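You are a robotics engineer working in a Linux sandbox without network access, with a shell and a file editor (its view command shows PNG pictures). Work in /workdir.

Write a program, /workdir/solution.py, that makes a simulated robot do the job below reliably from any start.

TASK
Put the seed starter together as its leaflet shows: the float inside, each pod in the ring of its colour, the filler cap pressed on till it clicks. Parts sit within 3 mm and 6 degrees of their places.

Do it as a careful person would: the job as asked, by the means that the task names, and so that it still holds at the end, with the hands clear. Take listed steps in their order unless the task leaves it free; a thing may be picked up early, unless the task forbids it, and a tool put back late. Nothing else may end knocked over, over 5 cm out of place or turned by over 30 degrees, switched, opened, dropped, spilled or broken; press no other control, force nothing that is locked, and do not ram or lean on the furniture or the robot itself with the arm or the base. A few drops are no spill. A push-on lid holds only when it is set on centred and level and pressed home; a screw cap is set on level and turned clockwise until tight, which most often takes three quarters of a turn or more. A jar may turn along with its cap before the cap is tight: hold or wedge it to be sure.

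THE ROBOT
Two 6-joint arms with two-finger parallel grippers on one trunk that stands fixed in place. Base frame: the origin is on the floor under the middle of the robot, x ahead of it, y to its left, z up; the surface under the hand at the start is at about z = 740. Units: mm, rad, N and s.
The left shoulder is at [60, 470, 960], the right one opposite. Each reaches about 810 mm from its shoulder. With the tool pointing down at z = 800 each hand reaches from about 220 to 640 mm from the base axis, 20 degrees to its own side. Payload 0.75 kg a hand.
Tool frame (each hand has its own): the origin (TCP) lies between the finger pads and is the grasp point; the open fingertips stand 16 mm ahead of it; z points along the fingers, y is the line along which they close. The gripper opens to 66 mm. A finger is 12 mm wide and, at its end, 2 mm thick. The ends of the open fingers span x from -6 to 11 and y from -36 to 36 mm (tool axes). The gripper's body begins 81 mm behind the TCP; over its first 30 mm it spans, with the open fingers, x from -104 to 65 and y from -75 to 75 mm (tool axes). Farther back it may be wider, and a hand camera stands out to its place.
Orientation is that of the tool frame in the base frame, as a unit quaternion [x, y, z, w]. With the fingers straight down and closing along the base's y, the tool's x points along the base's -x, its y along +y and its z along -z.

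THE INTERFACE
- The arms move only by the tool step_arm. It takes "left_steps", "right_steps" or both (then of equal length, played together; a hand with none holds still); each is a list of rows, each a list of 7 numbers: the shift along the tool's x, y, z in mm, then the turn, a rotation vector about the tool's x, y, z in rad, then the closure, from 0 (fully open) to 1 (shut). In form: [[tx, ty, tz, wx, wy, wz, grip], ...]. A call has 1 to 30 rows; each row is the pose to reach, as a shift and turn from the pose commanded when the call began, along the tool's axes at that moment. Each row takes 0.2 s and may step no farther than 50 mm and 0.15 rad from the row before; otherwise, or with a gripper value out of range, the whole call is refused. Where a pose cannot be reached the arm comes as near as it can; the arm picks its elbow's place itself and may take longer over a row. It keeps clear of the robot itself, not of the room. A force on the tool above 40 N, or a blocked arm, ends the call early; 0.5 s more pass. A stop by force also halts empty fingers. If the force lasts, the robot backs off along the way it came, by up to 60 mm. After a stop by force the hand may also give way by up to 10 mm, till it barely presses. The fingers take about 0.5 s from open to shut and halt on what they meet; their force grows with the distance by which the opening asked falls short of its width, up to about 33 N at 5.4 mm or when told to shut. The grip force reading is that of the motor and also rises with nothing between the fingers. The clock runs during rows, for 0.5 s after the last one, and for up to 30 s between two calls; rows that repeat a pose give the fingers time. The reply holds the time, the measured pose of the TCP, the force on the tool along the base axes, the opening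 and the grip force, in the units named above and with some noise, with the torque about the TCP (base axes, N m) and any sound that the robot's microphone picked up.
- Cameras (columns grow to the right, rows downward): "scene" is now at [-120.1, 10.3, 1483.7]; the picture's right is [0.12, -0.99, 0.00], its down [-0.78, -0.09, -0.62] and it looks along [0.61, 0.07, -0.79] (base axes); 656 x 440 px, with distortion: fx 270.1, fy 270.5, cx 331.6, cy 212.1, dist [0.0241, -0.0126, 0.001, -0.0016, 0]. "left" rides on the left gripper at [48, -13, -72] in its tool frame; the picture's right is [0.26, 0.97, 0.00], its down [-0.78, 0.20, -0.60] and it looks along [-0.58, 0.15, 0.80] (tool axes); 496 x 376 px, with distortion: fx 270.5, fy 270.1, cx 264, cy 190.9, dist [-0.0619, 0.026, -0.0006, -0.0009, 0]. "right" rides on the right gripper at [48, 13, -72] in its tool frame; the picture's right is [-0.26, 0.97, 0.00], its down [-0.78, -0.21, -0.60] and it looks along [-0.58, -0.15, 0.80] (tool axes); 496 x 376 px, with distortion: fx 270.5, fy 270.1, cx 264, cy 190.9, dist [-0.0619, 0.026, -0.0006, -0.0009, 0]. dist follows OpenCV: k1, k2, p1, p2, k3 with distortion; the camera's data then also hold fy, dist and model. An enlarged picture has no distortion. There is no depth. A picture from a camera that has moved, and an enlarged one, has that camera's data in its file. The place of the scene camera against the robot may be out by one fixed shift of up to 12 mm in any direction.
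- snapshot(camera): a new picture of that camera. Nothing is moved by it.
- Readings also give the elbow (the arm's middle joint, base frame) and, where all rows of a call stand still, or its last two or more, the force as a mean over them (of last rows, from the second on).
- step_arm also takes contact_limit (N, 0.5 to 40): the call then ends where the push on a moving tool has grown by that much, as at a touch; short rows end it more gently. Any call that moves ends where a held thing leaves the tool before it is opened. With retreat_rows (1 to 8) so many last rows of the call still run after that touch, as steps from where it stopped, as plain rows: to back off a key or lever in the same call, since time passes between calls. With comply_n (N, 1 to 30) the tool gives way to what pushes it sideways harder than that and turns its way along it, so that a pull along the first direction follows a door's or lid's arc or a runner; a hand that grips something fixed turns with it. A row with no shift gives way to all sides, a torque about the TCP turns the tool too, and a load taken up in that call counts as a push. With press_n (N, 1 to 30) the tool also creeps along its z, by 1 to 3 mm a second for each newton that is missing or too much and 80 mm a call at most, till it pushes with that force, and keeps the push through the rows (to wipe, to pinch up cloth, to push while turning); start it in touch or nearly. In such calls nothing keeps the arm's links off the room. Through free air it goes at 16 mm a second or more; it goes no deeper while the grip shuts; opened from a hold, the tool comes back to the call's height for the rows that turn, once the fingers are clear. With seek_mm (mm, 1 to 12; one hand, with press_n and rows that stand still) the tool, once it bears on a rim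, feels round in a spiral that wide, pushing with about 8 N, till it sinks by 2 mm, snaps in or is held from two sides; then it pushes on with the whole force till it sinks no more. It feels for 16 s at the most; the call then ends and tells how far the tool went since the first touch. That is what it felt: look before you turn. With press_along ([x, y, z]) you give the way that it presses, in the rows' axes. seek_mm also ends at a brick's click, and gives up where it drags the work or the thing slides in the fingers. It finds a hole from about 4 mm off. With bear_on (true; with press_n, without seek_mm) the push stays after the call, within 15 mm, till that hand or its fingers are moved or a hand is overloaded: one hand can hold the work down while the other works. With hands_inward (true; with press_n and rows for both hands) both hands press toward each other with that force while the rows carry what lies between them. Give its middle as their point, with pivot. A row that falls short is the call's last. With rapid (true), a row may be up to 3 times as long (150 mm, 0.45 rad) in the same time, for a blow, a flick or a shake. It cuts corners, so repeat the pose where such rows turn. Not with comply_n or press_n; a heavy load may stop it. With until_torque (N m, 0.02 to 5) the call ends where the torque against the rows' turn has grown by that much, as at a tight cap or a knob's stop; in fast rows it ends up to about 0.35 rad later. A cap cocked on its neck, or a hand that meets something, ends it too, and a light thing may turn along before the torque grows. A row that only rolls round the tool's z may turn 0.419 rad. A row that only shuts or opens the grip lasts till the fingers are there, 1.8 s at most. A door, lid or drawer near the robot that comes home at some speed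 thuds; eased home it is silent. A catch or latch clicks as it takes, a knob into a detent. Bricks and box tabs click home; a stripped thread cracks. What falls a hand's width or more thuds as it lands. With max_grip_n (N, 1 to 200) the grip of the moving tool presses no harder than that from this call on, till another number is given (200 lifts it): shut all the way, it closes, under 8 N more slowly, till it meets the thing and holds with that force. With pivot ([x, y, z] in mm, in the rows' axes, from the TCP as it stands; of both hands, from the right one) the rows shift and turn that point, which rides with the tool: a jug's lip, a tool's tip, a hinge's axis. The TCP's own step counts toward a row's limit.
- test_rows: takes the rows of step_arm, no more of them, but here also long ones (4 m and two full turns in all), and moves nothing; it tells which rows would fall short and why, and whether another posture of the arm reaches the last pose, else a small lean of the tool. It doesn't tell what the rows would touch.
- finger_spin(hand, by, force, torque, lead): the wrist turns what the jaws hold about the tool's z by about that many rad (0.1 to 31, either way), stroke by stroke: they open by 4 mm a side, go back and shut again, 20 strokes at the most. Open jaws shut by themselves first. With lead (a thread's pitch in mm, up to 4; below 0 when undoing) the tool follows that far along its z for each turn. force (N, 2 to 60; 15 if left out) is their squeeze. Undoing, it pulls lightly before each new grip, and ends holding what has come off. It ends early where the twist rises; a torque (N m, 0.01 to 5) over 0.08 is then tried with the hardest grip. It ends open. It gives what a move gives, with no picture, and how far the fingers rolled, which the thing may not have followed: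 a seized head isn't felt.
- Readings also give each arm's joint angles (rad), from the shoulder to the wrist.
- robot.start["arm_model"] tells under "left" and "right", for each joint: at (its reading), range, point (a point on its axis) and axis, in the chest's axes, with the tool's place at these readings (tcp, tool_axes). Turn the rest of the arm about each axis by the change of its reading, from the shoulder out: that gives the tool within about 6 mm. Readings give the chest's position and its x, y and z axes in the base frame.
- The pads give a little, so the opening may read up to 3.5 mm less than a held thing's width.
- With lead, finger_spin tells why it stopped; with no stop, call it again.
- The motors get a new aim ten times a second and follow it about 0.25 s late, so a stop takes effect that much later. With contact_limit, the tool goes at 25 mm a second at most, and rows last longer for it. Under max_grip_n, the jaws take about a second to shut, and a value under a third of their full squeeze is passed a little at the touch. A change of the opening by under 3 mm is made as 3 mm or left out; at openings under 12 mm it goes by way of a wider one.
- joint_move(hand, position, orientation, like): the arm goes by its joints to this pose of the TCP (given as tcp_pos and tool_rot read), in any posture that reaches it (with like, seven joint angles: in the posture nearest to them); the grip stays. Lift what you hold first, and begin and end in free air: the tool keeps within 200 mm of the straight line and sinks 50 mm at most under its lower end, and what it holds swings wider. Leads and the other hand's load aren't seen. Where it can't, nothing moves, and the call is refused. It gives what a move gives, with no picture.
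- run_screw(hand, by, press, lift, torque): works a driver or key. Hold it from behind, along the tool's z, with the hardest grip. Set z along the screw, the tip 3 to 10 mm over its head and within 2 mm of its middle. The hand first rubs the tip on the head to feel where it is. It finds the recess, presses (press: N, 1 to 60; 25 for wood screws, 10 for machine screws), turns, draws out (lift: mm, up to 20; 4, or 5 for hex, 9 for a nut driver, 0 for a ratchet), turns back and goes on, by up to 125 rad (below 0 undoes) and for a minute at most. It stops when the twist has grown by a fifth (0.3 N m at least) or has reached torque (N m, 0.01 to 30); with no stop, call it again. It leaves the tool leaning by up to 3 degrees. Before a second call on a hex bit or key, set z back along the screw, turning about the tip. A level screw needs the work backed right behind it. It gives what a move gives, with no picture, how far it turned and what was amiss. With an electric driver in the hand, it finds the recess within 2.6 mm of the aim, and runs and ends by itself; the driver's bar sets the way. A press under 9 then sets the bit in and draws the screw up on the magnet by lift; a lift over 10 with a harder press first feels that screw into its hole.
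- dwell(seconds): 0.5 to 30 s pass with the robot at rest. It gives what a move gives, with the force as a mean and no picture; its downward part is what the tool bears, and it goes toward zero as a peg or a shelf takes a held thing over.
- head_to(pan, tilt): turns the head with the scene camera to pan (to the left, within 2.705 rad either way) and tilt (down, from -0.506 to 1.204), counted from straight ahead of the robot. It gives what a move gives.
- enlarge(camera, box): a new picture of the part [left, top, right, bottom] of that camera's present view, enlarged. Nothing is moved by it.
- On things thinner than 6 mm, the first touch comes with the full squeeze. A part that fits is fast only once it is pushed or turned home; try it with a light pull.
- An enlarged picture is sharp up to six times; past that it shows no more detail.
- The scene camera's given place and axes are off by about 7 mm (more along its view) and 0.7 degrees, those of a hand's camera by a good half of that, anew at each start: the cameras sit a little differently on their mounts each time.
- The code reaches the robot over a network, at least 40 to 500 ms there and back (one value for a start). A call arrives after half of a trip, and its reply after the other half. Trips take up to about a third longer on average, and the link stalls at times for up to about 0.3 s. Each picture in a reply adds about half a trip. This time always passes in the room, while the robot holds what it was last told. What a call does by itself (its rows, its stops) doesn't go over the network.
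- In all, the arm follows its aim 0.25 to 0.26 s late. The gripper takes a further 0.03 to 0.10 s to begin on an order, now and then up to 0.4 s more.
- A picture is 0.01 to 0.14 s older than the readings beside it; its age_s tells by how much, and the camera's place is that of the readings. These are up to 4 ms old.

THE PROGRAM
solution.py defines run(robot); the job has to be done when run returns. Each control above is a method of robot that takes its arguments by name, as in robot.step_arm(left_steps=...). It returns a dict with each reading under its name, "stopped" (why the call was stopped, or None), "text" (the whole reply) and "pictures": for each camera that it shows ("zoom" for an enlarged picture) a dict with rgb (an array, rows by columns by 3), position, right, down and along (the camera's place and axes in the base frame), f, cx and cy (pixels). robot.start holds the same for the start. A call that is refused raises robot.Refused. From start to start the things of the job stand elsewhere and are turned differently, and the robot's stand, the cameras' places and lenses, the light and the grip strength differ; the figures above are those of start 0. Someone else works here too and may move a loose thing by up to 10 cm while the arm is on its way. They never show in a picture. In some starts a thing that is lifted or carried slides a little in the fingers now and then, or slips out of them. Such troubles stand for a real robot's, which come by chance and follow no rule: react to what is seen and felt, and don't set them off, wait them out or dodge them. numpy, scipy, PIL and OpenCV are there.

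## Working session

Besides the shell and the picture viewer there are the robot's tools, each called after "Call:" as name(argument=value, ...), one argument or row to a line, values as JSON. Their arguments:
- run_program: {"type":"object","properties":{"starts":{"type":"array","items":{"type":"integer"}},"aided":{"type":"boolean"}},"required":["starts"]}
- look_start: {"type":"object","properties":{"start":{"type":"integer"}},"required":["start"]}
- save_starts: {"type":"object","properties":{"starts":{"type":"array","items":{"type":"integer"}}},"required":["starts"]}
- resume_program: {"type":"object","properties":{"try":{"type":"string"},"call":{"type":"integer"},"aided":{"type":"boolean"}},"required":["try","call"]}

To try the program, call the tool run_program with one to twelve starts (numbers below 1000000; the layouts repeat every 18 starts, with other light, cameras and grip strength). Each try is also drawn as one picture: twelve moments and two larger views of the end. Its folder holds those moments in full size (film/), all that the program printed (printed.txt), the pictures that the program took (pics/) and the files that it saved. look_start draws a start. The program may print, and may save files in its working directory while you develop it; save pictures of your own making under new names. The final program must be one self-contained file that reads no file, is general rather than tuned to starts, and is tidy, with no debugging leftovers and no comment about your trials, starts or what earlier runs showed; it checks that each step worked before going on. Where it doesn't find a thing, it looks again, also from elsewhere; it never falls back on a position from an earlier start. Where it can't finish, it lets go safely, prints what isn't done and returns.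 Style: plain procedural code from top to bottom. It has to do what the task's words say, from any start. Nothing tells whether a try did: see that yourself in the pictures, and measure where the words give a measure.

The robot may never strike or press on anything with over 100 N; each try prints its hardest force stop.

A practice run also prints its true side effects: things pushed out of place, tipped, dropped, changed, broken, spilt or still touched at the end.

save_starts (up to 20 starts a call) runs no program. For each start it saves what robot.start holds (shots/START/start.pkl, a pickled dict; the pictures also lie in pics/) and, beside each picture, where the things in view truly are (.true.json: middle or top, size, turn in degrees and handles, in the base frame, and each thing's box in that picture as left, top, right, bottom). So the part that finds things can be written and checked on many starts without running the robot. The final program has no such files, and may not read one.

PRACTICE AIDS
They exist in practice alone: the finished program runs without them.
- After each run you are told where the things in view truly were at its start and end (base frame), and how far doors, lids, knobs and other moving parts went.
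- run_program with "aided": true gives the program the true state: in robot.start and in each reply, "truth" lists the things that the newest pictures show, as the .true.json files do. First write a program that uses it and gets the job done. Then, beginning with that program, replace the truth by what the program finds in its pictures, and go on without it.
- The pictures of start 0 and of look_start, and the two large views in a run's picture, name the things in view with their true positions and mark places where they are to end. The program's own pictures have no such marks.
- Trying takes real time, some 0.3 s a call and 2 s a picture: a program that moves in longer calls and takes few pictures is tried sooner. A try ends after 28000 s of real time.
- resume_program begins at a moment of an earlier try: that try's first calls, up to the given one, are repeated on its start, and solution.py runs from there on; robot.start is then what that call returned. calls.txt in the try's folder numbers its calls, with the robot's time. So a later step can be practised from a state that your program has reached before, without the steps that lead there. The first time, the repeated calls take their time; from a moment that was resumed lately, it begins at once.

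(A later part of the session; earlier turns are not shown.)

```bash
cd /workdir; cat src/50_views.py src/60_world.py
```

```text
# ---------------------------------------------------------------- taking pictures

SCENE = {}
PARK = np.array([0, 0.1, 1.5, 0, 1.45, 0])


def cover_arms(view, own=None):
    """Marks what the grippers and arms hide."""
    cover = np.zeros(view["image"].shape[:2], np.uint8)
    cube = np.array([(x, y, z) for x in (-1, 1) for y in (-1, 1) for z in (-1, 1)])
    for hand in HANDS:
        held = ARM[hand]["held"]
        gap = ARM[hand]["width"] if held else ARM[hand]["gap"]
        pieces = [apply(tool(hand), piece) for piece in gripper_pieces(gap)[:2 if hand == own else None]]
        if own is None:
            q = ARM[hand]["q"]
            links = [SHOULDER[hand], SHOULDER[hand] + rz(q[0]) @ ry(q[1]) @ UPPER_ARM, apply(tool(hand), (0, 0, -HAND))]
            pieces += [np.vstack([a + 35 * cube, b + 35 * cube]) for a, b in zip(links, links[1:])]
        for piece in pieces:
            local = apply(inv(view["T"]), piece)
            if local[:, 2].min() > 3:
                pixels = to_pixels(view, local)
                cv2.fillConvexPoly(cover, cv2.convexHull(np.round(pixels).astype(np.int32)), 1)
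    view["cover"] = cv2.dilate(cover, np.ones((7, 7), np.uint8))
    return view


def scene_box(robot, centre, width):
    """An enlarged picture of the scene camera, round a pixel of its whole picture."""
    size = np.array(SCENE["whole"]["image"].shape[1::-1])
    half = size * np.clip(width / size[0], 1 / 6, 1) / 2
    centre = np.clip(centre, half, size - half)
    box = [int(value) for value in (*(centre - half), *(centre + half))]
    view = make_view(robot.enlarge(camera="scene", box=box)["pictures"]["zoom"])
    view["T"] = SCENE["fix"] @ view["T"]
    return cover_arms(view)


def zoom(robot, point, span=300):
    """An enlarged picture of the scene camera, span mm wide, round a point."""
    whole = SCENE["whole"]
    return scene_box(robot, project(whole, point), span * whole["f"][0] / apply(inv(whole["T"]), point)[2])


def overview(robot):
    """The whole table from enlarged pictures, redrawn as if the scene camera looked straight down."""
    whole = SCENE["whole"]
    eye = whole["T"][:3, 3]
    view = dict(T=pose(eye, [[0, -1, 0], [-1, 0, 0], [0, 0, -1]]), f=np.full(2, eye[2] - TABLE), dist=[0] * 5,
                centre=np.array([680 - eye[1], 980 - eye[0]]))
    x, y = np.meshgrid(980 - np.arange(800.0), 680 - np.arange(1360.0), indexing="ij")
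    ground = np.stack([x, y, np.full(x.shape, TABLE)], axis=-1)
    image, hidden = np.zeros(x.shape + (3,), np.float32), np.ones(x.shape, np.uint8)
    best = np.zeros(x.shape)
    corners = project(whole, [(190, 560, TABLE), (190, -560, TABLE), (980, 0, TABLE)])
    low, high = corners.min(axis=0), corners.max(axis=0)
    for row, count in ((0.26, 3), (0.74, 3)):
        for column in (np.arange(count) + 0.5) / count:
            tile = scene_box(robot, low + (high - low) * (column, row), 1.08 * (high - low)[0] / count)
            pixels = project(tile, ground.reshape(-1, 3)).reshape(x.shape + (2,))
            margin = np.minimum(pixels, np.array(tile["image"].shape[1::-1]) - 1 - pixels).min(axis=-1)
            better = margin > best
            image[better] = sample(tile["image"], pixels)[better]
            hidden[better] = sample(tile["cover"], pixels)[better]
            best = np.maximum(best, margin)
    return dict(view, image=image, cover=hidden)


def hand_view(robot, hand):
    view = make_view(robot.snapshot(camera=hand)["pictures"][hand])
    view["T"] = tool(hand) @ ARM[hand]["mount"]
    return cover_arms(view, hand)


def find_mount(robot, hand):
    """Finds how the hand's camera sits on the gripper, from the edges of the open fingers. The lightest of all
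    pictures so far is kept for each pixel, so that only the fingers stay dark."""
    view = make_view(robot.snapshot(camera=hand)["pictures"][hand])
    view["image"] = ARM[hand]["backdrop"] = np.maximum(view["image"], ARM[hand]["backdrop"])
    view["T"] = inv(ARM[hand]["read"]) @ view["T"]
    fingers = [(finger_edges(ARM[hand]["gap"]), pose())]
    edges = edges_in_view(view, fingers, pose(), pitch=10)
    _, normals = edge_pixels(view, pose(), edges)
    shifts = np.stack(np.meshgrid(*[np.arange(-16, 17, 2.0)] * 3), axis=-1).reshape(-1, 1, 3)
    pixels = project(view, (edges[0] + shifts).reshape(-1, 3)).reshape(len(shifts), -1, 2)
    light = np.clip(cv2.GaussianBlur(view["image"].max(axis=-1), (0, 0), 1.5), 30, 130) / 100
    score = (sample(light, pixels + 4 * normals) - sample(light, pixels - 4 * normals)).mean(axis=1)
    best = max((fit(view, fingers, pose(shift[0]), [5, 5, 5, 0.4, 0.4, 0.4], spreads=(6, 4, 3, 2, 1, 1))
                for shift in shifts[np.argsort(-score)[:8]]), key=lambda found: found["share"])
    ARM[hand]["mount"] = inv(best["T"]) @ view["T"]
    note("mount", hand, best["share"], best["strength"], difference(best["T"], pose()) / DEGREES)  #D
    return best["share"] > 0.95


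def go_to_joints(robot, hand, stations):
    """Goes through the given joint angles at travelling speed."""
    stations = np.array([ARM[hand]["q"], *stations])
    fine = np.vstack([np.linspace(a, b, 12)[:-1] for a, b in zip(stations, stations[1:])] + [stations[-1]])
    tips = np.array([forward(hand, q)[:3, 3] for q in fine])
    rows = np.maximum(np.linalg.norm(np.diff(tips, axis=0), axis=1) / 34,
                      np.abs(np.diff(fine, axis=0) / [1, 1, 1, 1.3, 1.3, 1.3]).max(axis=1) / 0.075)
    rows = np.r_[0, np.cumsum(rows + 1e-6)]
    marks = eased(int(rows[-1]) + 2) * rows[-1]
    follow(robot, hand, np.stack([np.interp(marks, rows, column) for column in fine.T], axis=1))


def begin(robot):
    """Opens the hands, parks the arms, points the head and gets to know the hands' cameras."""
    for hand in HANDS:
        ARM[hand] = dict(shift=np.zeros(3), twist=np.eye(3), lag=JOINT_LAG.copy(), held=None, backdrop=0)
        ARM[hand]["seen at"] = pose()
    for hand in HANDS:
        take_command(robot, hand, robot.start)
    for hand, inward in zip(HANDS, (-1, 1)):
        set_jaws(robot, hand, 66)
        find_mount(robot, hand)
        for turn in (0, 0.3, 0.6):
            go_to_joints(robot, hand, [PARK + (inward * turn, 0, 0, 0, 0, 0)])
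            if find_mount(robot, hand):
                break
        if turn:
            go_to_joints(robot, hand, [PARK])
    take_in(robot.head_to(pan=0, tilt=0.85))
    SCENE.update(whole=make_view(robot.snapshot(camera="scene")["pictures"]["scene"]), fix=pose())

# ---------------------------------------------------------------- where the things are

THINGS = []
KIT = [("tank", None), ("deck", None), ("tray", None), ("post", None), ("lamp", None), ("float", None), ("cap", None),
       *[("pod", colour) for colour in COLOURS * 2], *[("dome", None)] * 6]
ROUND = ("float", "cap", "pod", "dome")
SEEN = dict(tank=0.5, deck=0.55, lamp=0.55, tray=0.7, post=0.5, float=0.55, cap=0.55, pod=0.5, dome=0.55)
STANDING = [10, 10, 0.7, 0.4, 0.4, 4]
LOOSE = [8, 8, 8, 10, 10, 10]
WIDE = (8, 5, 3, 2, 1.5, 1, 1)


def one(kind):
    return next(thing for thing in THINGS if thing["kind"] == kind)


def name_of(thing):
    return f"{thing['colour']} pod" if thing["kind"] == "pod" else thing["kind"]


def known(*but):
    return [thing for thing in THINGS if thing["T"] is not None and not any(thing is other for other in but)]


def shapes(things, frame=np.eye(4)):
    return [(thing["shape"], inv(frame) @ thing["T"]) for thing in things]


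def assembly():
    return [one("tank")] + [thing for thing in known() if thing["on"]]


def places(thing):
    """The free places of a part in the seed starter: (the thing that takes it, its pose there)."""
    kind, tank, deck, post = thing["kind"], one("tank"), one("deck"), one("post")
    spots = []
    if kind in ("float", "deck", "post"):
        spots = [(tank, {"float": (40, -100, 8), "deck": (0, 0, 77), "post": (104, 0, 5)}[kind])]
    elif kind == "cap" and deck["on"]:
        spots = [(deck, (-38, -100, 6.5))]
    elif kind == "pod" and deck["on"]:
        spots = [(deck, (x, y, -40)) for (x, y), colour in zip(RINGS, deck["colour"]) if colour == thing["colour"]]
    elif kind == "dome":
        spots = [(pod, (0, 0, 59)) for pod in known() if pod["kind"] == "pod" and pod["on"]]
    elif kind == "lamp" and post["on"]:
        spots = [(post, (-104, 0, 182))]
    spots = [(base, base["T"] @ pose(spot)) for base, spot in spots]
    taken = [other["T"][:3, 3] for other in known(thing) if other["kind"] == kind and other["on"]]
    return [(base, T) for base, T in spots if all(norm(T[:3, 3] - p) > 20 for p in taken)]


def misfit(thing, T, place):
    """How far a part at T is from a place: sideways and upward in mm, and its turn in degrees."""
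    step = difference(inv(place) @ T, pose())
    turn = lean_of(inv(place) @ T) if thing["kind"] in ROUND else norm(step[3:])
    return norm(step[:2]), step[2], np.degrees(turn)


def distance(points, things):
    """The least distance of points from the rough bodies of things."""
    least = np.inf
    for thing in things:
        x, y, z = apply(inv(thing["T"]), points).T
        for cx, cy, hx, hy, r, low, high in BULK[thing["kind"]]:
            dx, dy = np.abs(x - cx) - hx + r, np.abs(y - cy) - hy + r
            side = np.hypot(np.maximum(dx, 0), np.maximum(dy, 0)) + np.minimum(np.maximum(dx, dy), 0) - r
            up = np.maximum(low - z, z - high)
            least = min(least, np.where((side > 0) & (up > 0), np.hypot(side, up), np.maximum(side, up)).min())
    return least


def skin(kind):
    """Points all over the rough body of a kind of thing."""
    points = []
    for x, y, hx, hy, r, low, high in BULK[kind]:
        base, way = outline(np.array([hx - r, hy - r], float), r, 12)
        for z in np.linspace(low, high, int((high - low) / 15) + 2):
            points += [np.c_[base + way * r + (x, y), np.full(len(way), z)], [(x, y, z)]]
        grid = np.mgrid[-1:1:(hx // 10 + 1) * 1j, -1:1:(hy // 10 + 1) * 1j].reshape(2, -1).T
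        points.append(np.c_[grid * (hx - r, hy - r) + (x, y), np.full(len(grid), low)])
    return np.vstack(points)


def edge_maps(view, colour):
    """Two maps at a third of the size that tell the direction of edges of a colour."""
    if colour not in view.setdefault("maps", {}):
        small = cv2.resize(view["image"], None, fx=1 / 3, fy=1 / 3, interpolation=cv2.INTER_AREA)
        value = np.log(small + 15) / 0.4 if colour == "any" else likeness(small, colour)[..., None]
        gy, gx = np.gradient(np.atleast_3d(cv2.GaussianBlur(value.astype(np.float32), (0, 0), 0.9)), axis=(0, 1))
        size = np.sqrt(np.mean(gx * gx + gy * gy, axis=-1)) + 0.05
        if colour == "any":
            view["maps"][colour] = [np.mean(m, axis=-1) / size ** 2 for m in (gx * gx - gy * gy, 2 * gx * gy)]
        else:
            view["maps"][colour] = [-g[..., 0] / size for g in (gx, gy)]
    return view["maps"][colour]


def likely_poses(view, shape, attitudes, cell, area=((200, 760), (-520, 560))):
    """Searches an overview for a shape in the given attitudes (poses over the origin). Best first."""
    found = []
    blank = dict(view, cover=None)
    counts = [max(1, round((high - low) / cell)) for low, high in area]
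    half = np.array([(high - low) / count / 2 for (low, high), count in zip(area, counts)])
    for index in np.ndindex(*counts):
        middle = np.array(area)[:, 0] + (2 * np.array(index) + 1) * half
        for attitude in attitudes:
            T = shifted(attitude, (*middle, 0))
            edges = edges_in_view(blank, [(shape, pose())], T)
            if len(edges[0]) < 12:
                continue
            pixels, normals = edge_pixels(view, T, edges)
            level = apply(T, edges[0])[:, 2].mean()
            scale = view["f"][0] / (view["T"][2, 3] - level) / 3
            reach = (half[::-1] * scale).astype(int) + 2
            spots = np.round((pixels - 1) / 3).astype(int)
            low, high = spots.min(axis=0), spots.max(axis=0) + 1
            score = 0
            for colour in set(edges[3]):
                pick = edges[3] == colour
                nx, ny = normals[pick].T
                weights = (nx * nx - ny * ny, 2 * nx * ny) if colour == "any" else (nx, ny)
                for image, weight in zip(edge_maps(view, colour), weights):
                    stamp = np.zeros((high - low)[::-1], np.float32)
                    np.add.at(stamp, tuple((spots[pick] - low).T[::-1]), weight / len(spots))
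                    patch = cv2.getRectSubPix(image, tuple(map(int, high - low + 2 * reach)),
                                              tuple(map(float, (low + high - 1) / 2)))
                    score = score + cv2.matchTemplate(patch, stamp, cv2.TM_CCORR)
            for row, column in np.argwhere((score >= cv2.dilate(score, np.ones((9, 9)))) & (score > 0.15)):
                found.append((score[row, column], shifted(T, np.r_[reach[::-1] - (row, column), 0] / scale)))
    return [T for _, T in sorted(found, key=lambda pair: -pair[0])]


def fit_thing(view, thing, T, sigma, search=0.0, **options):
    found = fit(view, [(thing["shape"], pose())], T, sigma, shapes(known(thing)), search, **options)
    found["good"] = found["share"] > SEEN[thing["kind"]] and found["count"] > 10
    return found


def claim(view, thing, guesses, sigma, search, tries=4, within=()):
    """Fits a thing at the first few guesses that no other thing fills, but for those that it sits within,
    and adopts the best fit if it is good."""
    results, tried, body = [], [], skin(thing["kind"])
    for T in guesses:
        if len(tried) < tries and all(norm(difference(T, other) / DEGREES) > 9 for other in tried) \
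                and distance(apply(T, body), known(thing, *within)) > -9:
            tried.append(T)
            results.append(fit_thing(view, thing, T, sigma, search, spreads=WIDE))
            if results[-1]["good"] and results[-1]["share"] > 0.85:
                break
    results = [found for found in results if found["good"]]
    if results:
        best = max(results, key=lambda found: found["strength"] * found["count"] ** 0.5)
        thing["T"] = best["T"]
        note("found", name_of(thing), best["T"][:3, 3], np.degrees(yaw_of(best["T"])), best["share"], best["count"], best["strength"])  #D
    return bool(results)


def read_rings(view):
    """Reads the colours of the deck's rings."""
    deck = one("deck")
    turn = np.linspace(0, 2 * np.pi, 40)
    circles = np.array([np.c_[x + 24 * np.cos(turn), y + 24 * np.sin(turn), np.full(40, 6)] for x, y in RINGS])
    rgb = sample(view["image"], project(view, apply(deck["T"], circles.reshape(-1, 3))).reshape(6, 40, 2))
    votes = np.array([likeness(rgb, colour).mean(axis=1) for colour in COLOURS * 2])
    deck["colour"] = [COLOURS[k % 3] for k in linear_sum_assignment(-votes.T)[1]]
    deck["shape"] = shape_of("deck", deck["colour"])
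    note("rings", deck["colour"])  #D


def level_scene(robot, things):
    """Corrects the scene camera's given pose, so that things which stand on the table come out level on it."""
    eye = SCENE["whole"]["T"][:3, 3]
    sure, pull = np.diag(1 / (np.array([7, 7, 8, 0.7, 0.7, 0.7]) * DEGREES) ** 2), np.zeros(6)
    for thing in things:
        view = zoom(robot, thing["T"][:3, 3] + (0, 0, 30), 380)
        found = fit_thing(view, thing, thing["T"], [9, 9, 9, 1, 1, 2], 6, spreads=WIDE)
        if found["good"]:
            thing["T"] = found["T"]
            effect = np.eye(6)
            effect[:3, 3:] = np.cross(np.eye(3), found["T"][:3, 3] - eye).T
            level = pose((*found["T"][:2, 3], TABLE), rz(yaw_of(found["T"])))
            weight = effect[2:5].T @ np.linalg.inv(np.linalg.inv(found["sure"])[2:5, 2:5])
            sure += weight @ effect[2:5]
            pull += weight @ difference(level, found["T"])[2:5]
    step = np.linalg.solve(sure, pull)
    SCENE["fix"] = nudged(pose(eye), step) @ pose(-eye)
    SCENE["whole"]["T"] = SCENE["fix"] @ SCENE["whole"]["T"]
    for thing in known():
        thing["T"] = SCENE["fix"] @ thing["T"]
    note("level", step / DEGREES)  #D


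def upright(kind, z=TABLE, widest=48):
    return [pose((0, 0, z), rz(a)) for a in np.radians([0] if kind in ROUND else np.arange(-widest, widest + 1, 3))]


def seek(view, thing):
    """Looks for a thing where it belongs, then in the tray, then anywhere on the table."""
    kind, tray = thing["kind"], one("tray")
    for base, place in places(thing) if one("tank")["T"] is not None else []:
        if claim(view, thing, [place], [1.5, 1.5, 1, 1, 1, 1], 0, within=assembly()):
            thing["on"] = base
            return True
    if kind in ("pod", "post") and tray["T"] is not None:
        holes = [(x, y, 7) for x, y in TRAY_HOLES] if kind == "pod" else [(19.5, -105, 4)]
        if claim(view, thing, [tray["T"] @ pose(hole) for hole in holes], [3, 3, 1, 1, 1, 1], 4, 6, [tray]):
            return True
    for widest in (48, 180)[:1 if kind in ROUND else 2] if kind != "post" else []:
        guesses = likely_poses(view, thing["shape"], upright(kind, widest=widest), 240 if kind in ROUND else 1200)
        if claim(view, thing, guesses, STANDING if SCENE["level"] else [10, 10, 10, 1, 1, 4], 5, 6 if kind in ROUND else 20):
            return True
    return False


def first_survey(robot):
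    """Finds the tank and the deck, levels the scene camera by them, and then finds the rest."""
    THINGS[:] = [dict(kind=kind, colour=colour, shape=shape_of(kind, colour), T=None, on=None) for kind, colour in KIT]
    SCENE["level"] = False
    view = overview(robot)
    standing = [thing for thing in (one("tank"), one("deck")) if seek(view, thing) and not thing["on"]]
    eye = view["T"]
    level_scene(robot, standing)
    SCENE["level"] = True
    view["T"] = SCENE["fix"] @ eye
    if one("deck")["T"] is not None:
        read_rings(view)
    for thing in THINGS:
        if thing["T"] is None:
            seek(view, thing)
    return view



def move_along(things, motion):
    for thing in things:
        thing["T"] = motion @ thing["T"]


def refit_assembly(view, search):
    """Finds the tank, with what is in it, near its last place."""
    parts, T = assembly(), one("tank")["T"]
    group, others = shapes(parts, T), shapes(known(*parts))
    still = fit(view, group, T, [0.3, 0.3, 0.1, 0.05, 0.05, 0.1], others, spreads=(1,))
    moved = fit(view, group, T, [10, 10, 0.3, 0.1, 0.1, 4], others, search, WIDE)
    found = moved if moved["strength"] > 1.05 * still["strength"] else still
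    note("assembly", difference(moved["T"], T) / DEGREES, still["share"], moved["share"], found is moved)  #D
    if found["share"] > 0.35:
        move_along(parts, found["T"] @ inv(T))
    return found["share"] > 0.35


def survey(robot):
    """Checks that everything is where it was, and looks for what is not."""
    view = overview(robot)
    tank = one("tank")
    if not refit_assembly(view, 15):
        parts, before = assembly()[1:], tank["T"]
        if seek(view, tank):
            move_along(parts, tank["T"] @ inv(before))
    for thing in known(*assembly()):
        found = fit_thing(view, thing, thing["T"], [2, 2, 0.5, 0.5, 0.5, 1])
        if found["good"]:
            thing["T"] = found["T"]
        elif found["visible"] > 14:
            note("lost", name_of(thing), found["share"])  #D
            thing["T"] = None
    for thing in THINGS:
        if thing["T"] is None:
            seek(view, thing)
```

```bash
cd /workdir; cat src/70_moves.py src/80_job.py; cat dev/lib.py
```

```text
# ---------------------------------------------------------------- moving clear of things

PINCH = np.array([3.5, 0, 12])  # where the fingertips meet a thing, in the tool's frame


def hand_points(gap):
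    """Points all over a gripper, in the tool's frame."""
    along = np.linspace(0, 1, 7)[:, None, None, None]
    points = np.vstack([(piece + along * (piece[:, None] - piece)).reshape(-1, 3) for piece in gripper_pieces(gap)])
    cells = np.round(points / np.where(points[:, 2:] > -40, 4, 12))
    return points[np.unique(np.c_[cells, points[:, 2] > -40], axis=0, return_index=True)[1]]


def clearance(points, T, things):
    """How far points that ride with the tool at T stay from the things, the table and the robot's own plate."""
    points = apply(T, points)
    near = [thing for thing in things if norm(thing["T"][:2, 3] - T[:2, 3]) < (260 if thing["kind"] in ROUND else 400)]
    return min(distance(points, near), points[:, 2].min() - TABLE,
               np.maximum(points[:, 0] - 175, points[:, 2] - 836).min())


def raised(hand, T, height):
    """The pose lifted to a height, and drawn in toward the shoulder as far as the arm's reach needs."""
    T = shifted(T, (0, 0, max(height - T[2, 3], 0)))
    inward = unit((SHOULDER[hand] - T[:3, 3]) * (1, 1, 0))
    return min((shifted(T, inward * way) for way in range(0, 240, 15)), key=lambda P: max(strain(hand, P), 0.98))


def travel(robot, hand, goal):
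    """Takes the tool to a true pose, by the lowest way that keeps it and its load clear."""
    arm, start = ARM[hand], tool(hand)
    points, things = hand_points(arm["gap"]), known(arm["held"])
    if arm["held"]:
        points = np.vstack([points, apply(arm["hold"], skin(arm["held"]["kind"]))])
    ends = [(T[:3, 3], clearance(points, T, things)) for T in (start, goal)]
    routes = []
    for height in np.arange(min(start[2, 3], goal[2, 3]), 1160, 30):
        stations = [joints(hand, T)[0] for T in (start, raised(hand, start, height), raised(hand, goal, height), goal)]
        spare = 0
        for a, b in zip(stations, stations[1:]):
            for q in np.linspace(a, b, int(np.abs(b - a).max() / 0.04) + 2)[1:]:
                T = true_pose(hand, forward(hand, q))
                need = min(25, *[room - 2 + 0.3 * norm(T[:3, 3] - end) for end, room in ends])
                spare = min(spare, clearance(points, T, things) - need)
        routes.append((spare, stations[1:]))
        if spare > -3:
            break
    spare, stations = max(routes, key=lambda route: route[0])
    note("travel", hand, goal[:3, 3], "height", height, "spare", spare, [round(room) for _, room in ends])  #D
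    go_to_joints(robot, hand, stations)


def park(robot, hand):
    if np.abs(ARM[hand]["q"] - PARK).max() > 0.08:
        travel(robot, hand, true_pose(hand, forward(hand, PARK)))


# ---------------------------------------------------------------- looking from the hand


def locate(robot, hand):
    """Takes a picture with the hand's camera, and corrects the tool's pose by the known things in it."""
    view, held, T = hand_view(robot, hand), ARM[hand]["held"], tool(hand)
    if doubt(hand)[0] < 3:
        return view
    centre = pose(apply(T, (0, 0, 60)))
    group, others = shapes(known(held), centre), shapes([held] if held else [])
    results = []
    for search, roll in ((0, 0), (18, 0), (18, 4), (18, -4)):
        guess = nudged(centre, np.r_[0, 0, 0, T[:3, 2] * np.radians(roll)])
        results.append(fit(view, group, guess, doubt(hand), others, search, (10, 7, 5, 3, 2, 2)))
        if results[-1]["share"] > 0.7:
            break
    best = max(results, key=lambda found: found["share"])
    note("locate", len(results), difference(centre, best["T"]) / DEGREES, best["share"], best["count"])  #D
    if best["share"] > 0.45 and best["count"] > 60:
        correct(hand, centre @ inv(best["T"]) @ T)
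        ARM[hand]["seen at"] = shifted(ARM[hand]["read"], (0, 0, 50))
        view["T"] = tool(hand) @ ARM[hand]["mount"]
    return view


def motions(steps, centre):
    return [nudged(centre, step) @ inv(centre) for step in steps]


def look_at(robot, hand, thing):
    """Finds a standing thing and the tool against each other."""
    view = locate(robot, hand)
    parts = assembly() if thing["kind"] == "tank" else [thing]
    centre, rest = thing["T"], known(*parts)
    found = fit(view, shapes(parts, centre), centre, [3, 3, 2, 1, 1, 1], shapes(rest))
    if found["share"] < 0.6:
        found = max(found, fit(view, shapes(parts, centre), centre, [8, 8, 1, 0.5, 0.5, 3], shapes(rest), 12, WIDE),
                    key=lambda found: found["share"])
    sights = [(view, shapes(parts, centre), shapes(rest), (-1, 1)), (view, shapes(rest, centre), shapes(parts), (-1, 0))]
    beliefs = [belief_of(doubt(hand), tool(hand), centre), belief_of([4, 4, 1, 0.5, 0.5, 2], centre, centre)]
    steps, _, scores = adjust(sights, centre, beliefs, [np.zeros(6), difference(found["T"], centre)], (2.5, 2, 1.5, 1.5))
    note("look_at", name_of(thing), *(steps / DEGREES), [(round(s["share"], 2), s["count"]) for s in scores])  #D
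    keep_picture(view, hand)  #D
    if scores[0]["share"] < 0.45:
        raise Setback(f"the {name_of(thing)} is not where it was")
    tool_motion, motion = motions(steps, centre)
    correct(hand, tool_motion @ tool(hand))
    move_along(parts, motion)
    keep_picture(view, hand)  #D


def observe(robot, hand):
    """Finds the held thing, the tool and the seed starter against each other, from the hand and from the head."""
    arm = ARM[hand]
    thing, parts = arm["held"], assembly()
    scene = zoom(robot, (thing["T"][:3, 3] + one("tank")["T"][:3, 3] + (0, 0, 110)) / 2, 420)
    if not refit_assembly(scene, 10):
        raise Setback("the tank is not where it was")
    own = locate(robot, hand)
    centre = thing["T"]
    grip = tool(hand) @ pose(PINCH)
    beliefs = [belief_of(doubt(hand), grip, centre), belief_of([3, 1, 3, 2, 5, 2], grip, centre),
               belief_of([0.5, 0.5, 0.2, 0.1, 0.1, 0.2], one("tank")["T"], centre)]
    held, fixed = shapes([thing], centre), shapes(parts, centre)
    sights = [(own, held, shapes(known(thing)), (0, 1, 0)), (scene, held, shapes(known(thing)), (1, 1, 0)),
              (own, fixed, shapes(known(*parts)), (-1, 0, 1)), (scene, fixed, shapes(known(*parts)), (0, 0, 1))]
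    steps, sure, scores = adjust(sights, centre, beliefs, np.zeros((3, 6)), WIDE)
    tool_motion, slide, motion = motions(steps, centre)
    arm["hold"] = inv(tool(hand)) @ slide @ centre
    correct(hand, tool_motion @ tool(hand))
    move_along(parts, motion)
    between = np.kron([1, 1, -1], np.eye(6))  #D
    note("observe", *(steps / DEGREES), [(round(s["share"], 2), s["count"]) for s in scores], "sd", np.sqrt(np.diag(between @ np.linalg.inv(sure) @ between.T)) / DEGREES)  #D
    keep_picture(own, hand), keep_picture(scene)  #D
    if max(score["share"] for score in scores[:2]) < 0.4:
        raise Setback(f"the {name_of(thing)} is not seen in the hand")


# ---------------------------------------------------------------- taking a part

# Where the fingers take a part, how wide it is there, from which sides and how far leaning (degrees), how hard (N),
# how far they open, and how far the part goes into its seat.
ANY_SIDE = range(-180, 180, 10)
GRASPS = {
    "tank": dict(point=(-80.5, 0, 70), width=9, sides=(-90, 90), leans=(0, 35), force=200, open=34, depth=0),
    "float": dict(point=(0, 0, 82), width=12, sides=ANY_SIDE, leans=(0, 30), force=200, open=34, depth=16),
    "deck": dict(point=(0, 0, 15), width=13, sides=(-90, 90), leans=(0, 25), force=200, open=34, depth=31),
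    "cap": dict(point=(0, 0, 9), width=41, sides=ANY_SIDE, leans=(0, 15), force=200, open=58, depth=12),
    "pod": dict(point=(0, 0, 54.5), width=44, sides=ANY_SIDE, leans=(0, 40), force=14, open=58, depth=46),
    "dome": dict(point=(0, 0, 11), width=43, sides=ANY_SIDE, leans=(0, 30), force=9, open=57, depth=18),
    "post": dict(point=(0, 0, 145), width=22, sides=(0,), leans=(20, 35), force=200, open=44, depth=70),
    "lamp": dict(point=(36, 0, 11), width=28, sides=(0,), leans=(0, 30), force=200, open=48, depth=24),
}
BACK = 60  # how far behind a grasp the tool stops to look


def grasp_of(kind, side, lean):
    """The tool's pose in a part's frame."""
    R = rz(np.radians(side)) @ ry(-np.radians(lean)) @ np.diag([-1, 1, -1])
    return pose(GRASPS[kind]["point"], R) @ pose(-PINCH)


def merit(hand, T, lift, points, things):
    """How good a tool pose is to come to, to leave and to lift from; below 0 it will not do."""
    effort = max(strain(hand, P) for P in (T, T @ pose((0, 0, -BACK)), shifted(T, (0, 0, lift))))
    if effort >= 1:
        return -effort
    room = min(clearance(points, T @ pose((0, 0, -back)), things) for back in (0, 25))
    return min(room - 2, 8) * (1 - 0.7 * effort ** 2) if room > 2 else room - 3


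def plan(thing, place, base=None):
    """The best way to take a thing to a place: (merit, hand, tool's pose on the thing, the place as it is turned)."""
    kind, way = thing["kind"], GRASPS[thing["kind"]]
    points, options = np.minimum(hand_points(way["open"]), (999, 999, 7)), []  # the very tips may go near the ground
    lift = 35 if kind != "tank" else 0
    for hand in HANDS:
        for lean in range(way["leans"][0], way["leans"][1] + 1, 5):
            grasps = [grasp_of(kind, side, lean) for side in way["sides"]]
            taking = np.array([merit(hand, thing["T"] @ grasp, lift, points, known(thing)) for grasp in grasps])
            if taking.max() < 0:
                continue
            leaving = np.array([merit(hand, place @ grasp, way["depth"] + 25, points, known(thing))
                                for grasp in grasps])
            a, b = (taking.argmax(), leaving.argmax()) if kind in ROUND else [np.minimum(taking, leaving).argmax()] * 2
            value = min(taking[a], leaving[b])
            options.append((value + 0.1 * (taking[a] + leaving[b]) * (value > 0) - lean * value / 150, hand, grasps[a],
                            place @ grasps[b] @ inv(grasps[a])))
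    return max(options, key=lambda option: option[0], default=(-np.inf, None, None, None))


def still_holds(hand):
    arm = ARM[hand]
    return arm["gap"] > arm["width"] - max(4.5, 0.2 * arm["width"]) and arm["gap"] > 0.7


def take(robot, hand, thing, grasp):
    """Goes to a thing, looks at it from near by, and shuts the fingers on it."""
    arm, way = ARM[hand], GRASPS[thing["kind"]]
    arm["grip"] = 1 - way["open"] / 66
    travel(robot, hand, thing["T"] @ grasp @ pose((0, 0, -BACK)))
    look_at(robot, hand, thing)
    glide(robot, hand, thing["T"] @ grasp @ pose((0, 0, -25)))
    look_at(robot, hand, thing)
    settle(robot, hand, thing["T"] @ grasp @ pose((0, 0, -25)), PINCH, [2.5, 2.5, 5, 2, 2, 2], 3)
    glide(robot, hand, thing["T"] @ grasp, 10)
    look_at(robot, hand, thing)
    settle(robot, hand, thing["T"] @ grasp, PINCH, [1.5, 1.5, 1.3, 1.5, 1.5, 1.5], 5)
    set_jaws(robot, hand, 0, way["force"])
    arm["width"] = way["width"]
    note("shut", name_of(thing), arm["gap"], DEV["log"][-1][2][hand + "_gripper_force"])  #D
    if not still_holds(hand) or arm["gap"] > way["width"] + 4:
        raise Setback(f"the fingers missed the {name_of(thing)}")
    hold = inv(tool(hand)) @ thing["T"]
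    arm.update(held=thing, hold=shifted(hold, (0, -apply(hold, way["point"])[1], 0)))


def lift(robot, hand, height):
    """Lifts the held thing straight up, and checks that it came along."""
    glide(robot, hand, shifted(tool(hand), (0, 0, height)), 12)
    if not still_holds(hand):
        raise Setback(f"the {name_of(ARM[hand]['held'])} slipped out of the fingers")


def release(robot, hand):
    """Opens the fingers and draws the hand back."""
    arm = ARM[hand]
    set_jaws(robot, hand, min(arm["gap"] + 16, 66))
    arm["held"] = None
    glide(robot, hand, tool(hand) @ pose((0, 0, -BACK)), 15)


# ---------------------------------------------------------------- setting a part in its place


def height_over(thing, place):
    return apply(inv(place), thing["T"][:3, 3])[2]


def aim(hand, place, height):
    """The tool's pose that holds its part at a height over a place."""
    return place @ pose((0, 0, height)) @ inv(ARM[hand]["hold"])


# For each part: how high over its seat it begins to enter, how finely it is lined up there (3 x mm, 3 x degrees),
# the point that leads, and how hard it is pushed home (N).
SEATS = {
    "float": dict(entry=16, leeway=[1.0, 1.0, 2.5, 1.5, 1.5, 3], tip=(0, 0, 0), push=1),
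    "deck": dict(entry=8, leeway=[0.9, 0.9, 2.5, 0.8, 0.8, 0.35], tip=(0, 0, 0), push=2),
    "cap": dict(entry=12, leeway=[1.0, 1.0, 2.5, 2.5, 2.5, 3], tip=(0, 0, 0), push=3),
    "pod": dict(entry=46, leeway=[2.0, 2.0, 3.0, 2.5, 2.5, 3], tip=(0, 0, 10), push=1),
    "dome": dict(entry=8, leeway=[1.0, 1.0, 2.5, 2.5, 2.5, 3], tip=(0, 0, 0), push=1),
    "post": dict(entry=70, leeway=[0.9, 0.9, 2.5, 0.8, 0.8, 1.5], tip=(0, 0, 0), push=3),
    "lamp": dict(entry=24, leeway=[0.8, 0.8, 2.5, 1.0, 1.0, 1.0], tip=(104, 0, 0), push=2),
}


def line_up(robot, hand, base, spot):
    """Brings the held part to just over its entry, till the cameras show it in line with its seat."""
    arm = ARM[hand]
    seat = SEATS[arm["held"]["kind"]]
    height, leeway = seat["entry"] + 5, np.array(seat["leeway"])
    for attempt in range(4):
        goal, tip = aim(hand, base["T"] @ spot, height), apply(arm["hold"], seat["tip"])
        if norm(difference(goal, tool(hand)) / DEGREES) > 5:
            glide(robot, hand, goal, 10)
        settle(robot, hand, goal, tip, leeway, 5)
        observe(robot, hand)
        miss = difference(aim(hand, base["T"] @ spot, height) @ pose(tip), tool(hand) @ pose(tip)) / DEGREES
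        note("lined", miss)  #D
        if max(norm(miss[:2]) / leeway[0], *np.abs(miss[2:] / leeway[2:])) < 1.4:
            return


def wiggle(robot, hand, place, radius, push):
    """Rubs the held part round on what it rests on, pressing lightly."""
    arm = ARM[hand]
    height = max(height_over(arm["held"], place) - 1, 0)
    turns = np.linspace(0, 4 * np.pi, 18)
    sizes = radius * np.minimum(1, np.minimum(turns + 0.5, 4 * np.pi - turns) / 2)
    path = [joints(hand, shifted(aim(hand, place, height), (r * np.cos(a), r * np.sin(a), 0)))[0]
            for a, r in zip(turns, sizes)]
    follow(robot, hand, path, push, apply(arm["hold"], SEATS[arm["held"]["kind"]]["tip"]))


def put_in(robot, hand, base, spot):
    arm = ARM[hand]
    thing = arm["held"]
    seat, depth = SEATS[thing["kind"]], GRASPS[thing["kind"]]["depth"]
    travel(robot, hand, aim(hand, base["T"] @ spot, depth + 25))
    observe(robot, hand)
    if depth > seat["entry"] + 5:
        glide(robot, hand, aim(hand, base["T"] @ spot, depth + 4), 10)
    for attempt in range(4):
        line_up(robot, hand, base, spot)
        place, tip = base["T"] @ spot, apply(arm["hold"], seat["tip"])
        glide(robot, hand, aim(hand, place, max(seat["entry"] - 9, 0)), 4, push=0)
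        note("enter", misfit(thing, thing["T"], place), arm["force"])  #D
        if height_over(thing, place) > max(seat["entry"] - 5, 4):
            wiggle(robot, hand, place, 2.5, 2)
            note("wiggled", misfit(thing, thing["T"], place), arm["force"])  #D
        if height_over(thing, place) < seat["entry"] - 4:
            break
    glide(robot, hand, aim(hand, place, 0), 7, push=seat["push"], tip=tip)
    for attempt in range(3):
        note("down", misfit(thing, thing["T"], place), arm["force"])  #D
        observe(robot, hand)
        place = base["T"] @ spot
        aside, height, turn = misfit(thing, thing["T"], place)
        note("seen", aside, height, turn)  #D
        if thing["kind"] == "cap" or height < 2.5 and turn < 2 * seat["leeway"][3]:
            break
        wiggle(robot, hand, place, 2, seat["push"] + 1)
    if thing["kind"] == "cap":
        q = arm["q"]
        for force in (6, 10, 15, 20, 25, 30):
            follow(robot, hand, [q] * 3, force, tip)
            note("press", force, misfit(thing, thing["T"], place), arm["force"], arm["heard"].split("head")[-1][-100:])
            if "click" in arm["heard"]:
                break
        observe(robot, hand)
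        note("seen", misfit(thing, thing["T"], place))  #D
    follow(robot, hand, [arm["q"]] * 2, 0)
    release(robot, hand)
    look_at(robot, hand, thing)
    note("left", difference(inv(base["T"] @ spot) @ thing["T"], pose()) / DEGREES)  #D
    thing["on"] = base
    thing["T"] = base["T"] @ spot


def set_down(robot, hand, place):
    """Stands the held thing on the table."""
    travel(robot, hand, aim(hand, place, 30))
    locate(robot, hand)
    glide(robot, hand, aim(hand, place, 6), 10)
    settle(robot, hand, aim(hand, place, 6), PINCH, [3, 3, 2, 2, 2, 9], 3)
    glide(robot, hand, aim(hand, place, -1), 5, push=0)
    release(robot, hand)


def set_aside(robot, thing, keep_out):
    """Stands a thing on a free spot of the table, off the given points."""
    body = skin(thing["kind"])
    spots = [pose((x, y, TABLE), thing["T"][:3, :3]) for x in range(280, 580, 20) for y in range(-480, 500, 20)]
    spots.sort(key=lambda T: norm(T[:3, 3] - thing["T"][:3, 3]))
    for spot in spots:
        if distance(keep_out, [dict(thing, T=spot)]) > 45 and distance(apply(spot, body), known(thing)) > 28:
            value, hand, grasp, place = plan(thing, spot)
            if value > 0:
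                take(robot, hand, thing, grasp)
                lift(robot, hand, 30)
                return set_down(robot, hand, place)
    raise Setback(f"there is no room to set the {name_of(thing)} aside")


WORKPLACE = pose((310, 18, TABLE))  # where both arms reach all of the tank


def draw_tank_near(robot):
    """Slides the tank to the workplace, or first takes a part out of its way."""
    tank = one("tank")
    step = difference(WORKPLACE, tank["T"])
    swept = np.vstack([apply(nudged(tank["T"], step * s), skin("tank")) for s in np.linspace(0, 1, 12)])
    for thing in known(*assembly()):
        if thing["kind"] in ROUND and distance(swept, [thing]) < 14:
            return set_aside(robot, thing, swept)
    value, hand, grasp, _ = plan(tank, WORKPLACE)
    note("plan tank", value, hand)  #D
    take(robot, hand, tank, grasp)
    glide(robot, hand, shifted(aim(hand, WORKPLACE, 0), (0, 0, 1)), 12, push=0)
    release(robot, hand)


def fit_next(robot, kind):
    """Takes a part of a kind and sets it in its place. The far places come first, as the hand leans over the rest."""
    options = [(thing, base, place) for thing in known() if thing["kind"] == kind and not thing["on"]
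               for base, place in places(thing)]
    options.sort(key=lambda option: norm(option[0]["T"][:2, 3] - SHOULDER["right"][:2]) / 10
                 - norm(option[2][:2, 3] - SHOULDER["right"][:2]))
    for thing, base, place in options:
        value, hand, grasp, place = plan(thing, place)
        note("plan", name_of(thing), thing["T"][:3, 3], value, hand, grasp is not None and np.degrees(np.pi - lean_of(grasp)))  #D
        if value > 0:
            spot = inv(base["T"]) @ place
            take(robot, hand, thing, grasp)
            lift(robot, hand, 35)
            return put_in(robot, hand, base, spot)
    raise Setback(f"no {kind} can be taken to its place")


ORDER = ("float", "deck", "cap", "pod", "dome", "post", "lamp")


def run(robot):
    begin(robot)
    first_survey(robot)
    for attempt in range(40):
        missing = [kind for kind in ORDER if any(thing["kind"] == kind and not thing["on"] for thing in THINGS)]
        if not missing or missing[0] == DEV.get("until"):
            break
        note("=====", missing[0])  #D
        if norm(one("tank")["T"][:2, 3] - WORKPLACE[:2, 3]) > 30:
            draw_tank_near(robot)
        else:
            fit_next(robot, missing[0])
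        for hand in HANDS:
            park(robot, hand)
        survey(robot)
import glob,sys,pickle,json
sys.path.insert(0,'/workdir/dev')
from util import pics,rect
for _f in sorted(glob.glob('/workdir/src/*.py')):
    exec(compile(open(_f).read(),_f,'exec'))
def note(*a):print(*[round(x,2) if isinstance(x,float) else x for x in a])
def keep_picture(*a):pass
DEV={}
np.set_printoptions(suppress=True,precision=2,linewidth=200)
def draw(view,items,others=(),scale=2,terms=True):
    im=cv2.resize(np.clip(view['image'][...,::-1],0,255).astype(np.uint8),None,fx=scale,fy=scale,interpolation=cv2.INTER_CUBIC)
    if view['cover'] is not None:
        c,_=cv2.findContours(cv2.resize(view['cover'],None,fx=scale,fy=scale,interpolation=cv2.INTER_NEAREST),cv2.RETR_LIST,cv2.CHAIN_APPROX_SIMPLE)
        cv2.drawContours(im,c,-1,(255,0,255),1)
    for k,(shape,T) in enumerate(items):
        e=edges_in_view(view,[(shape,pose())],T,list(others)+[x for j,x in enumerate(items) if j!=k])
        if len(e[0])<2:continue
        px,n=edge_pixels(view,T,e);o,s=match_edges(view,px,n,e[3],1)
        for p,a,b in zip(px,o,s):
            cv2.circle(im,tuple(np.round((p+0.5)*scale*16-8).astype(int)),14,(0,255,0) if abs(a)<1.2 and b>0.2 else (0,0,255),-1,cv2.LINE_AA,4)
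    return im
def sheet(ims,nc,out='/workdir/pics/a.png',width=1600):
    H=max(i.shape[0] for i in ims);W=max(i.shape[1] for i in ims);nr=(len(ims)+nc-1)//nc
    M=np.zeros((H*nr,W*nc,3),np.uint8)
    for k,i in enumerate(ims):M[k//nc*H:k//nc*H+i.shape[0],k%nc*W:k%nc*W+i.shape[1]]=i
    if M.shape[1]>width:M=cv2.resize(M,None,fx=width/M.shape[1],fy=width/M.shape[1],interpolation=cv2.INTER_AREA)
    cv2.imwrite(out,M)
from scipy.spatial import cKDTree
def dims(maker,par,free,obs,spreads=(6,4,3,2,1.5,1,1),psig=3.0):
    """obs: list of dict(views,T,sigma,others)"""
    par=dict(par);par0=dict(par)
    for spread in spreads:
        n=len(free);H=np.zeros((n+6*len(obs),)*2);g=np.zeros(len(H));S=maker(**par)
        SP=[maker(**{**par,k:par[k]+0.02}) for k in free];tot=0;ok=0
        for j,o in enumerate(obs):
            o.setdefault('prior',o['T'].copy())
            for v in o['views']:
                e=edges_in_view(v,[(S,pose())],o['T'],o.get('others',()))
                if len(e[0])<5:continue
                off,w,J=edge_terms(v,o['T'],e,spread);w=np.minimum(w/0.4,1)**2;px,nr=edge_pixels(v,o['T'],e)
                A=np.zeros((len(off),len(H)));A[:,n+6*j:n+6*j+6]=J
                for i,s in enumerate(SP):
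                    e2=edges_in_view(v,[(s,pose())],o['T'],o.get('others',()))
                    d,k=cKDTree(e2[0]).query(e[0])
                    A[:,i]=np.sum((project(v,apply(o['T'],e2[0][k]))-px)*nr,1)/0.02*(d<0.15)
                w=w/(1+(off/(0.9*spread))**2)**2*0.3
                H+=A.T@(A*w[:,None]);g+=A.T@(w*off);tot+=len(off);ok+=(np.abs(off)<1.2).sum()
            b=1/(np.array(o['sigma'])*np.r_[1,1,1,[np.pi/180]*3])**2
            s=slice(n+6*j,n+6*j+6);H[s,s]+=np.diag(b);g[s]+=b*difference(o['prior'],o['T'])
        H[:n,:n]+=np.eye(n)/psig**2;g[:n]+=np.array([par0[k]-par[k] for k in free])/psig**2
        x=np.linalg.solve(H,g)
        for i,k in enumerate(free):par[k]+=x[i]
        for j,o in enumerate(obs):o['T']=nudged(o['T'],x[n+6*j:n+6*j+6])
    sd=np.sqrt(np.diag(np.linalg.inv(H)))
    print(f'{ok}/{tot}',' '.join(f'{k}={par[k]:.2f}({sd[i]:.2f})' for i,k in enumerate(free)))
    return par
def crop(view,shape,T,im,scale=2,m=25):
    e=edges_in_view(view,[(shape,pose())],T);px=project(view,apply(T,e[0]))*scale
    a=np.maximum(px.min(0)-m,0).astype(int);b=(px.max(0)+m).astype(int)
    c=im[a[1]:b[1],a[0]:b[0]];f=min(530/c.shape[1],440/c.shape[0])
    return cv2.resize(c,None,fx=f,fy=f,interpolation=cv2.INTER_AREA if f<1 else cv2.INTER_CUBIC)
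import inspect
def defaults(f):return {k:v.default for k,v in inspect.signature(f).parameters.items()}
DEG=np.array([1,1,1,57.3,57.3,57.3])
def load_log(run):
    st,L=pickle.load(open(f'/workdir/runs/{run}/log.pkl','rb'))
    F=[f for f in sorted(glob.glob(f'/workdir/runs/{run}/pics/*.png'),key=lambda f:int(f.split('/')[-1].split('_')[0]))]
    n=sum(len(x[2]['pictures']) for x in L);F=F[len(F)-n:]
    for x in L:
        for p in x[2]['pictures'].values():p['file']=F.pop(0)
    return st,L
def with_rgb(r):
    return dict(r,pictures={c:dict(p,rgb=cv2.imread(p['file'])[...,::-1].copy()) for c,p in r['pictures'].items()})
class Done(BaseException):pass
class Replay:
    class Refused(Exception):pass
    def __init__(s,run,stop=None):s.start,s.L=load_log(run);s.i=0;s.stop=stop
    def __getattr__(s,name):
        def call(**k):
            if s.i>=len(s.L) or s.i==s.stop:raise Done()
            n,a,r=s.L[s.i]
            if n!=name or a.get('camera')!=k.get('camera'):print('replay diverged at',s.i,n,name);raise Done()
            s.i+=1;return with_rgb(r)
        return call

def kept(run,call):
    """The view of a call, with the state that the program had then."""
    st,L=load_log(run);V=pickle.load(open(f'/workdir/runs/{run}/views.pkl','rb'))
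    v=make_view(list(with_rgb(L[call][2])['pictures'].values())[0])
    if call not in V:return v,[]
    k=V[call];v['T']=k['T'];ARM.update(k['arm']);cover_arms(v,k['hand'])
    return v,[(shape_of(a,b),T) for a,b,T in k['things']]
```

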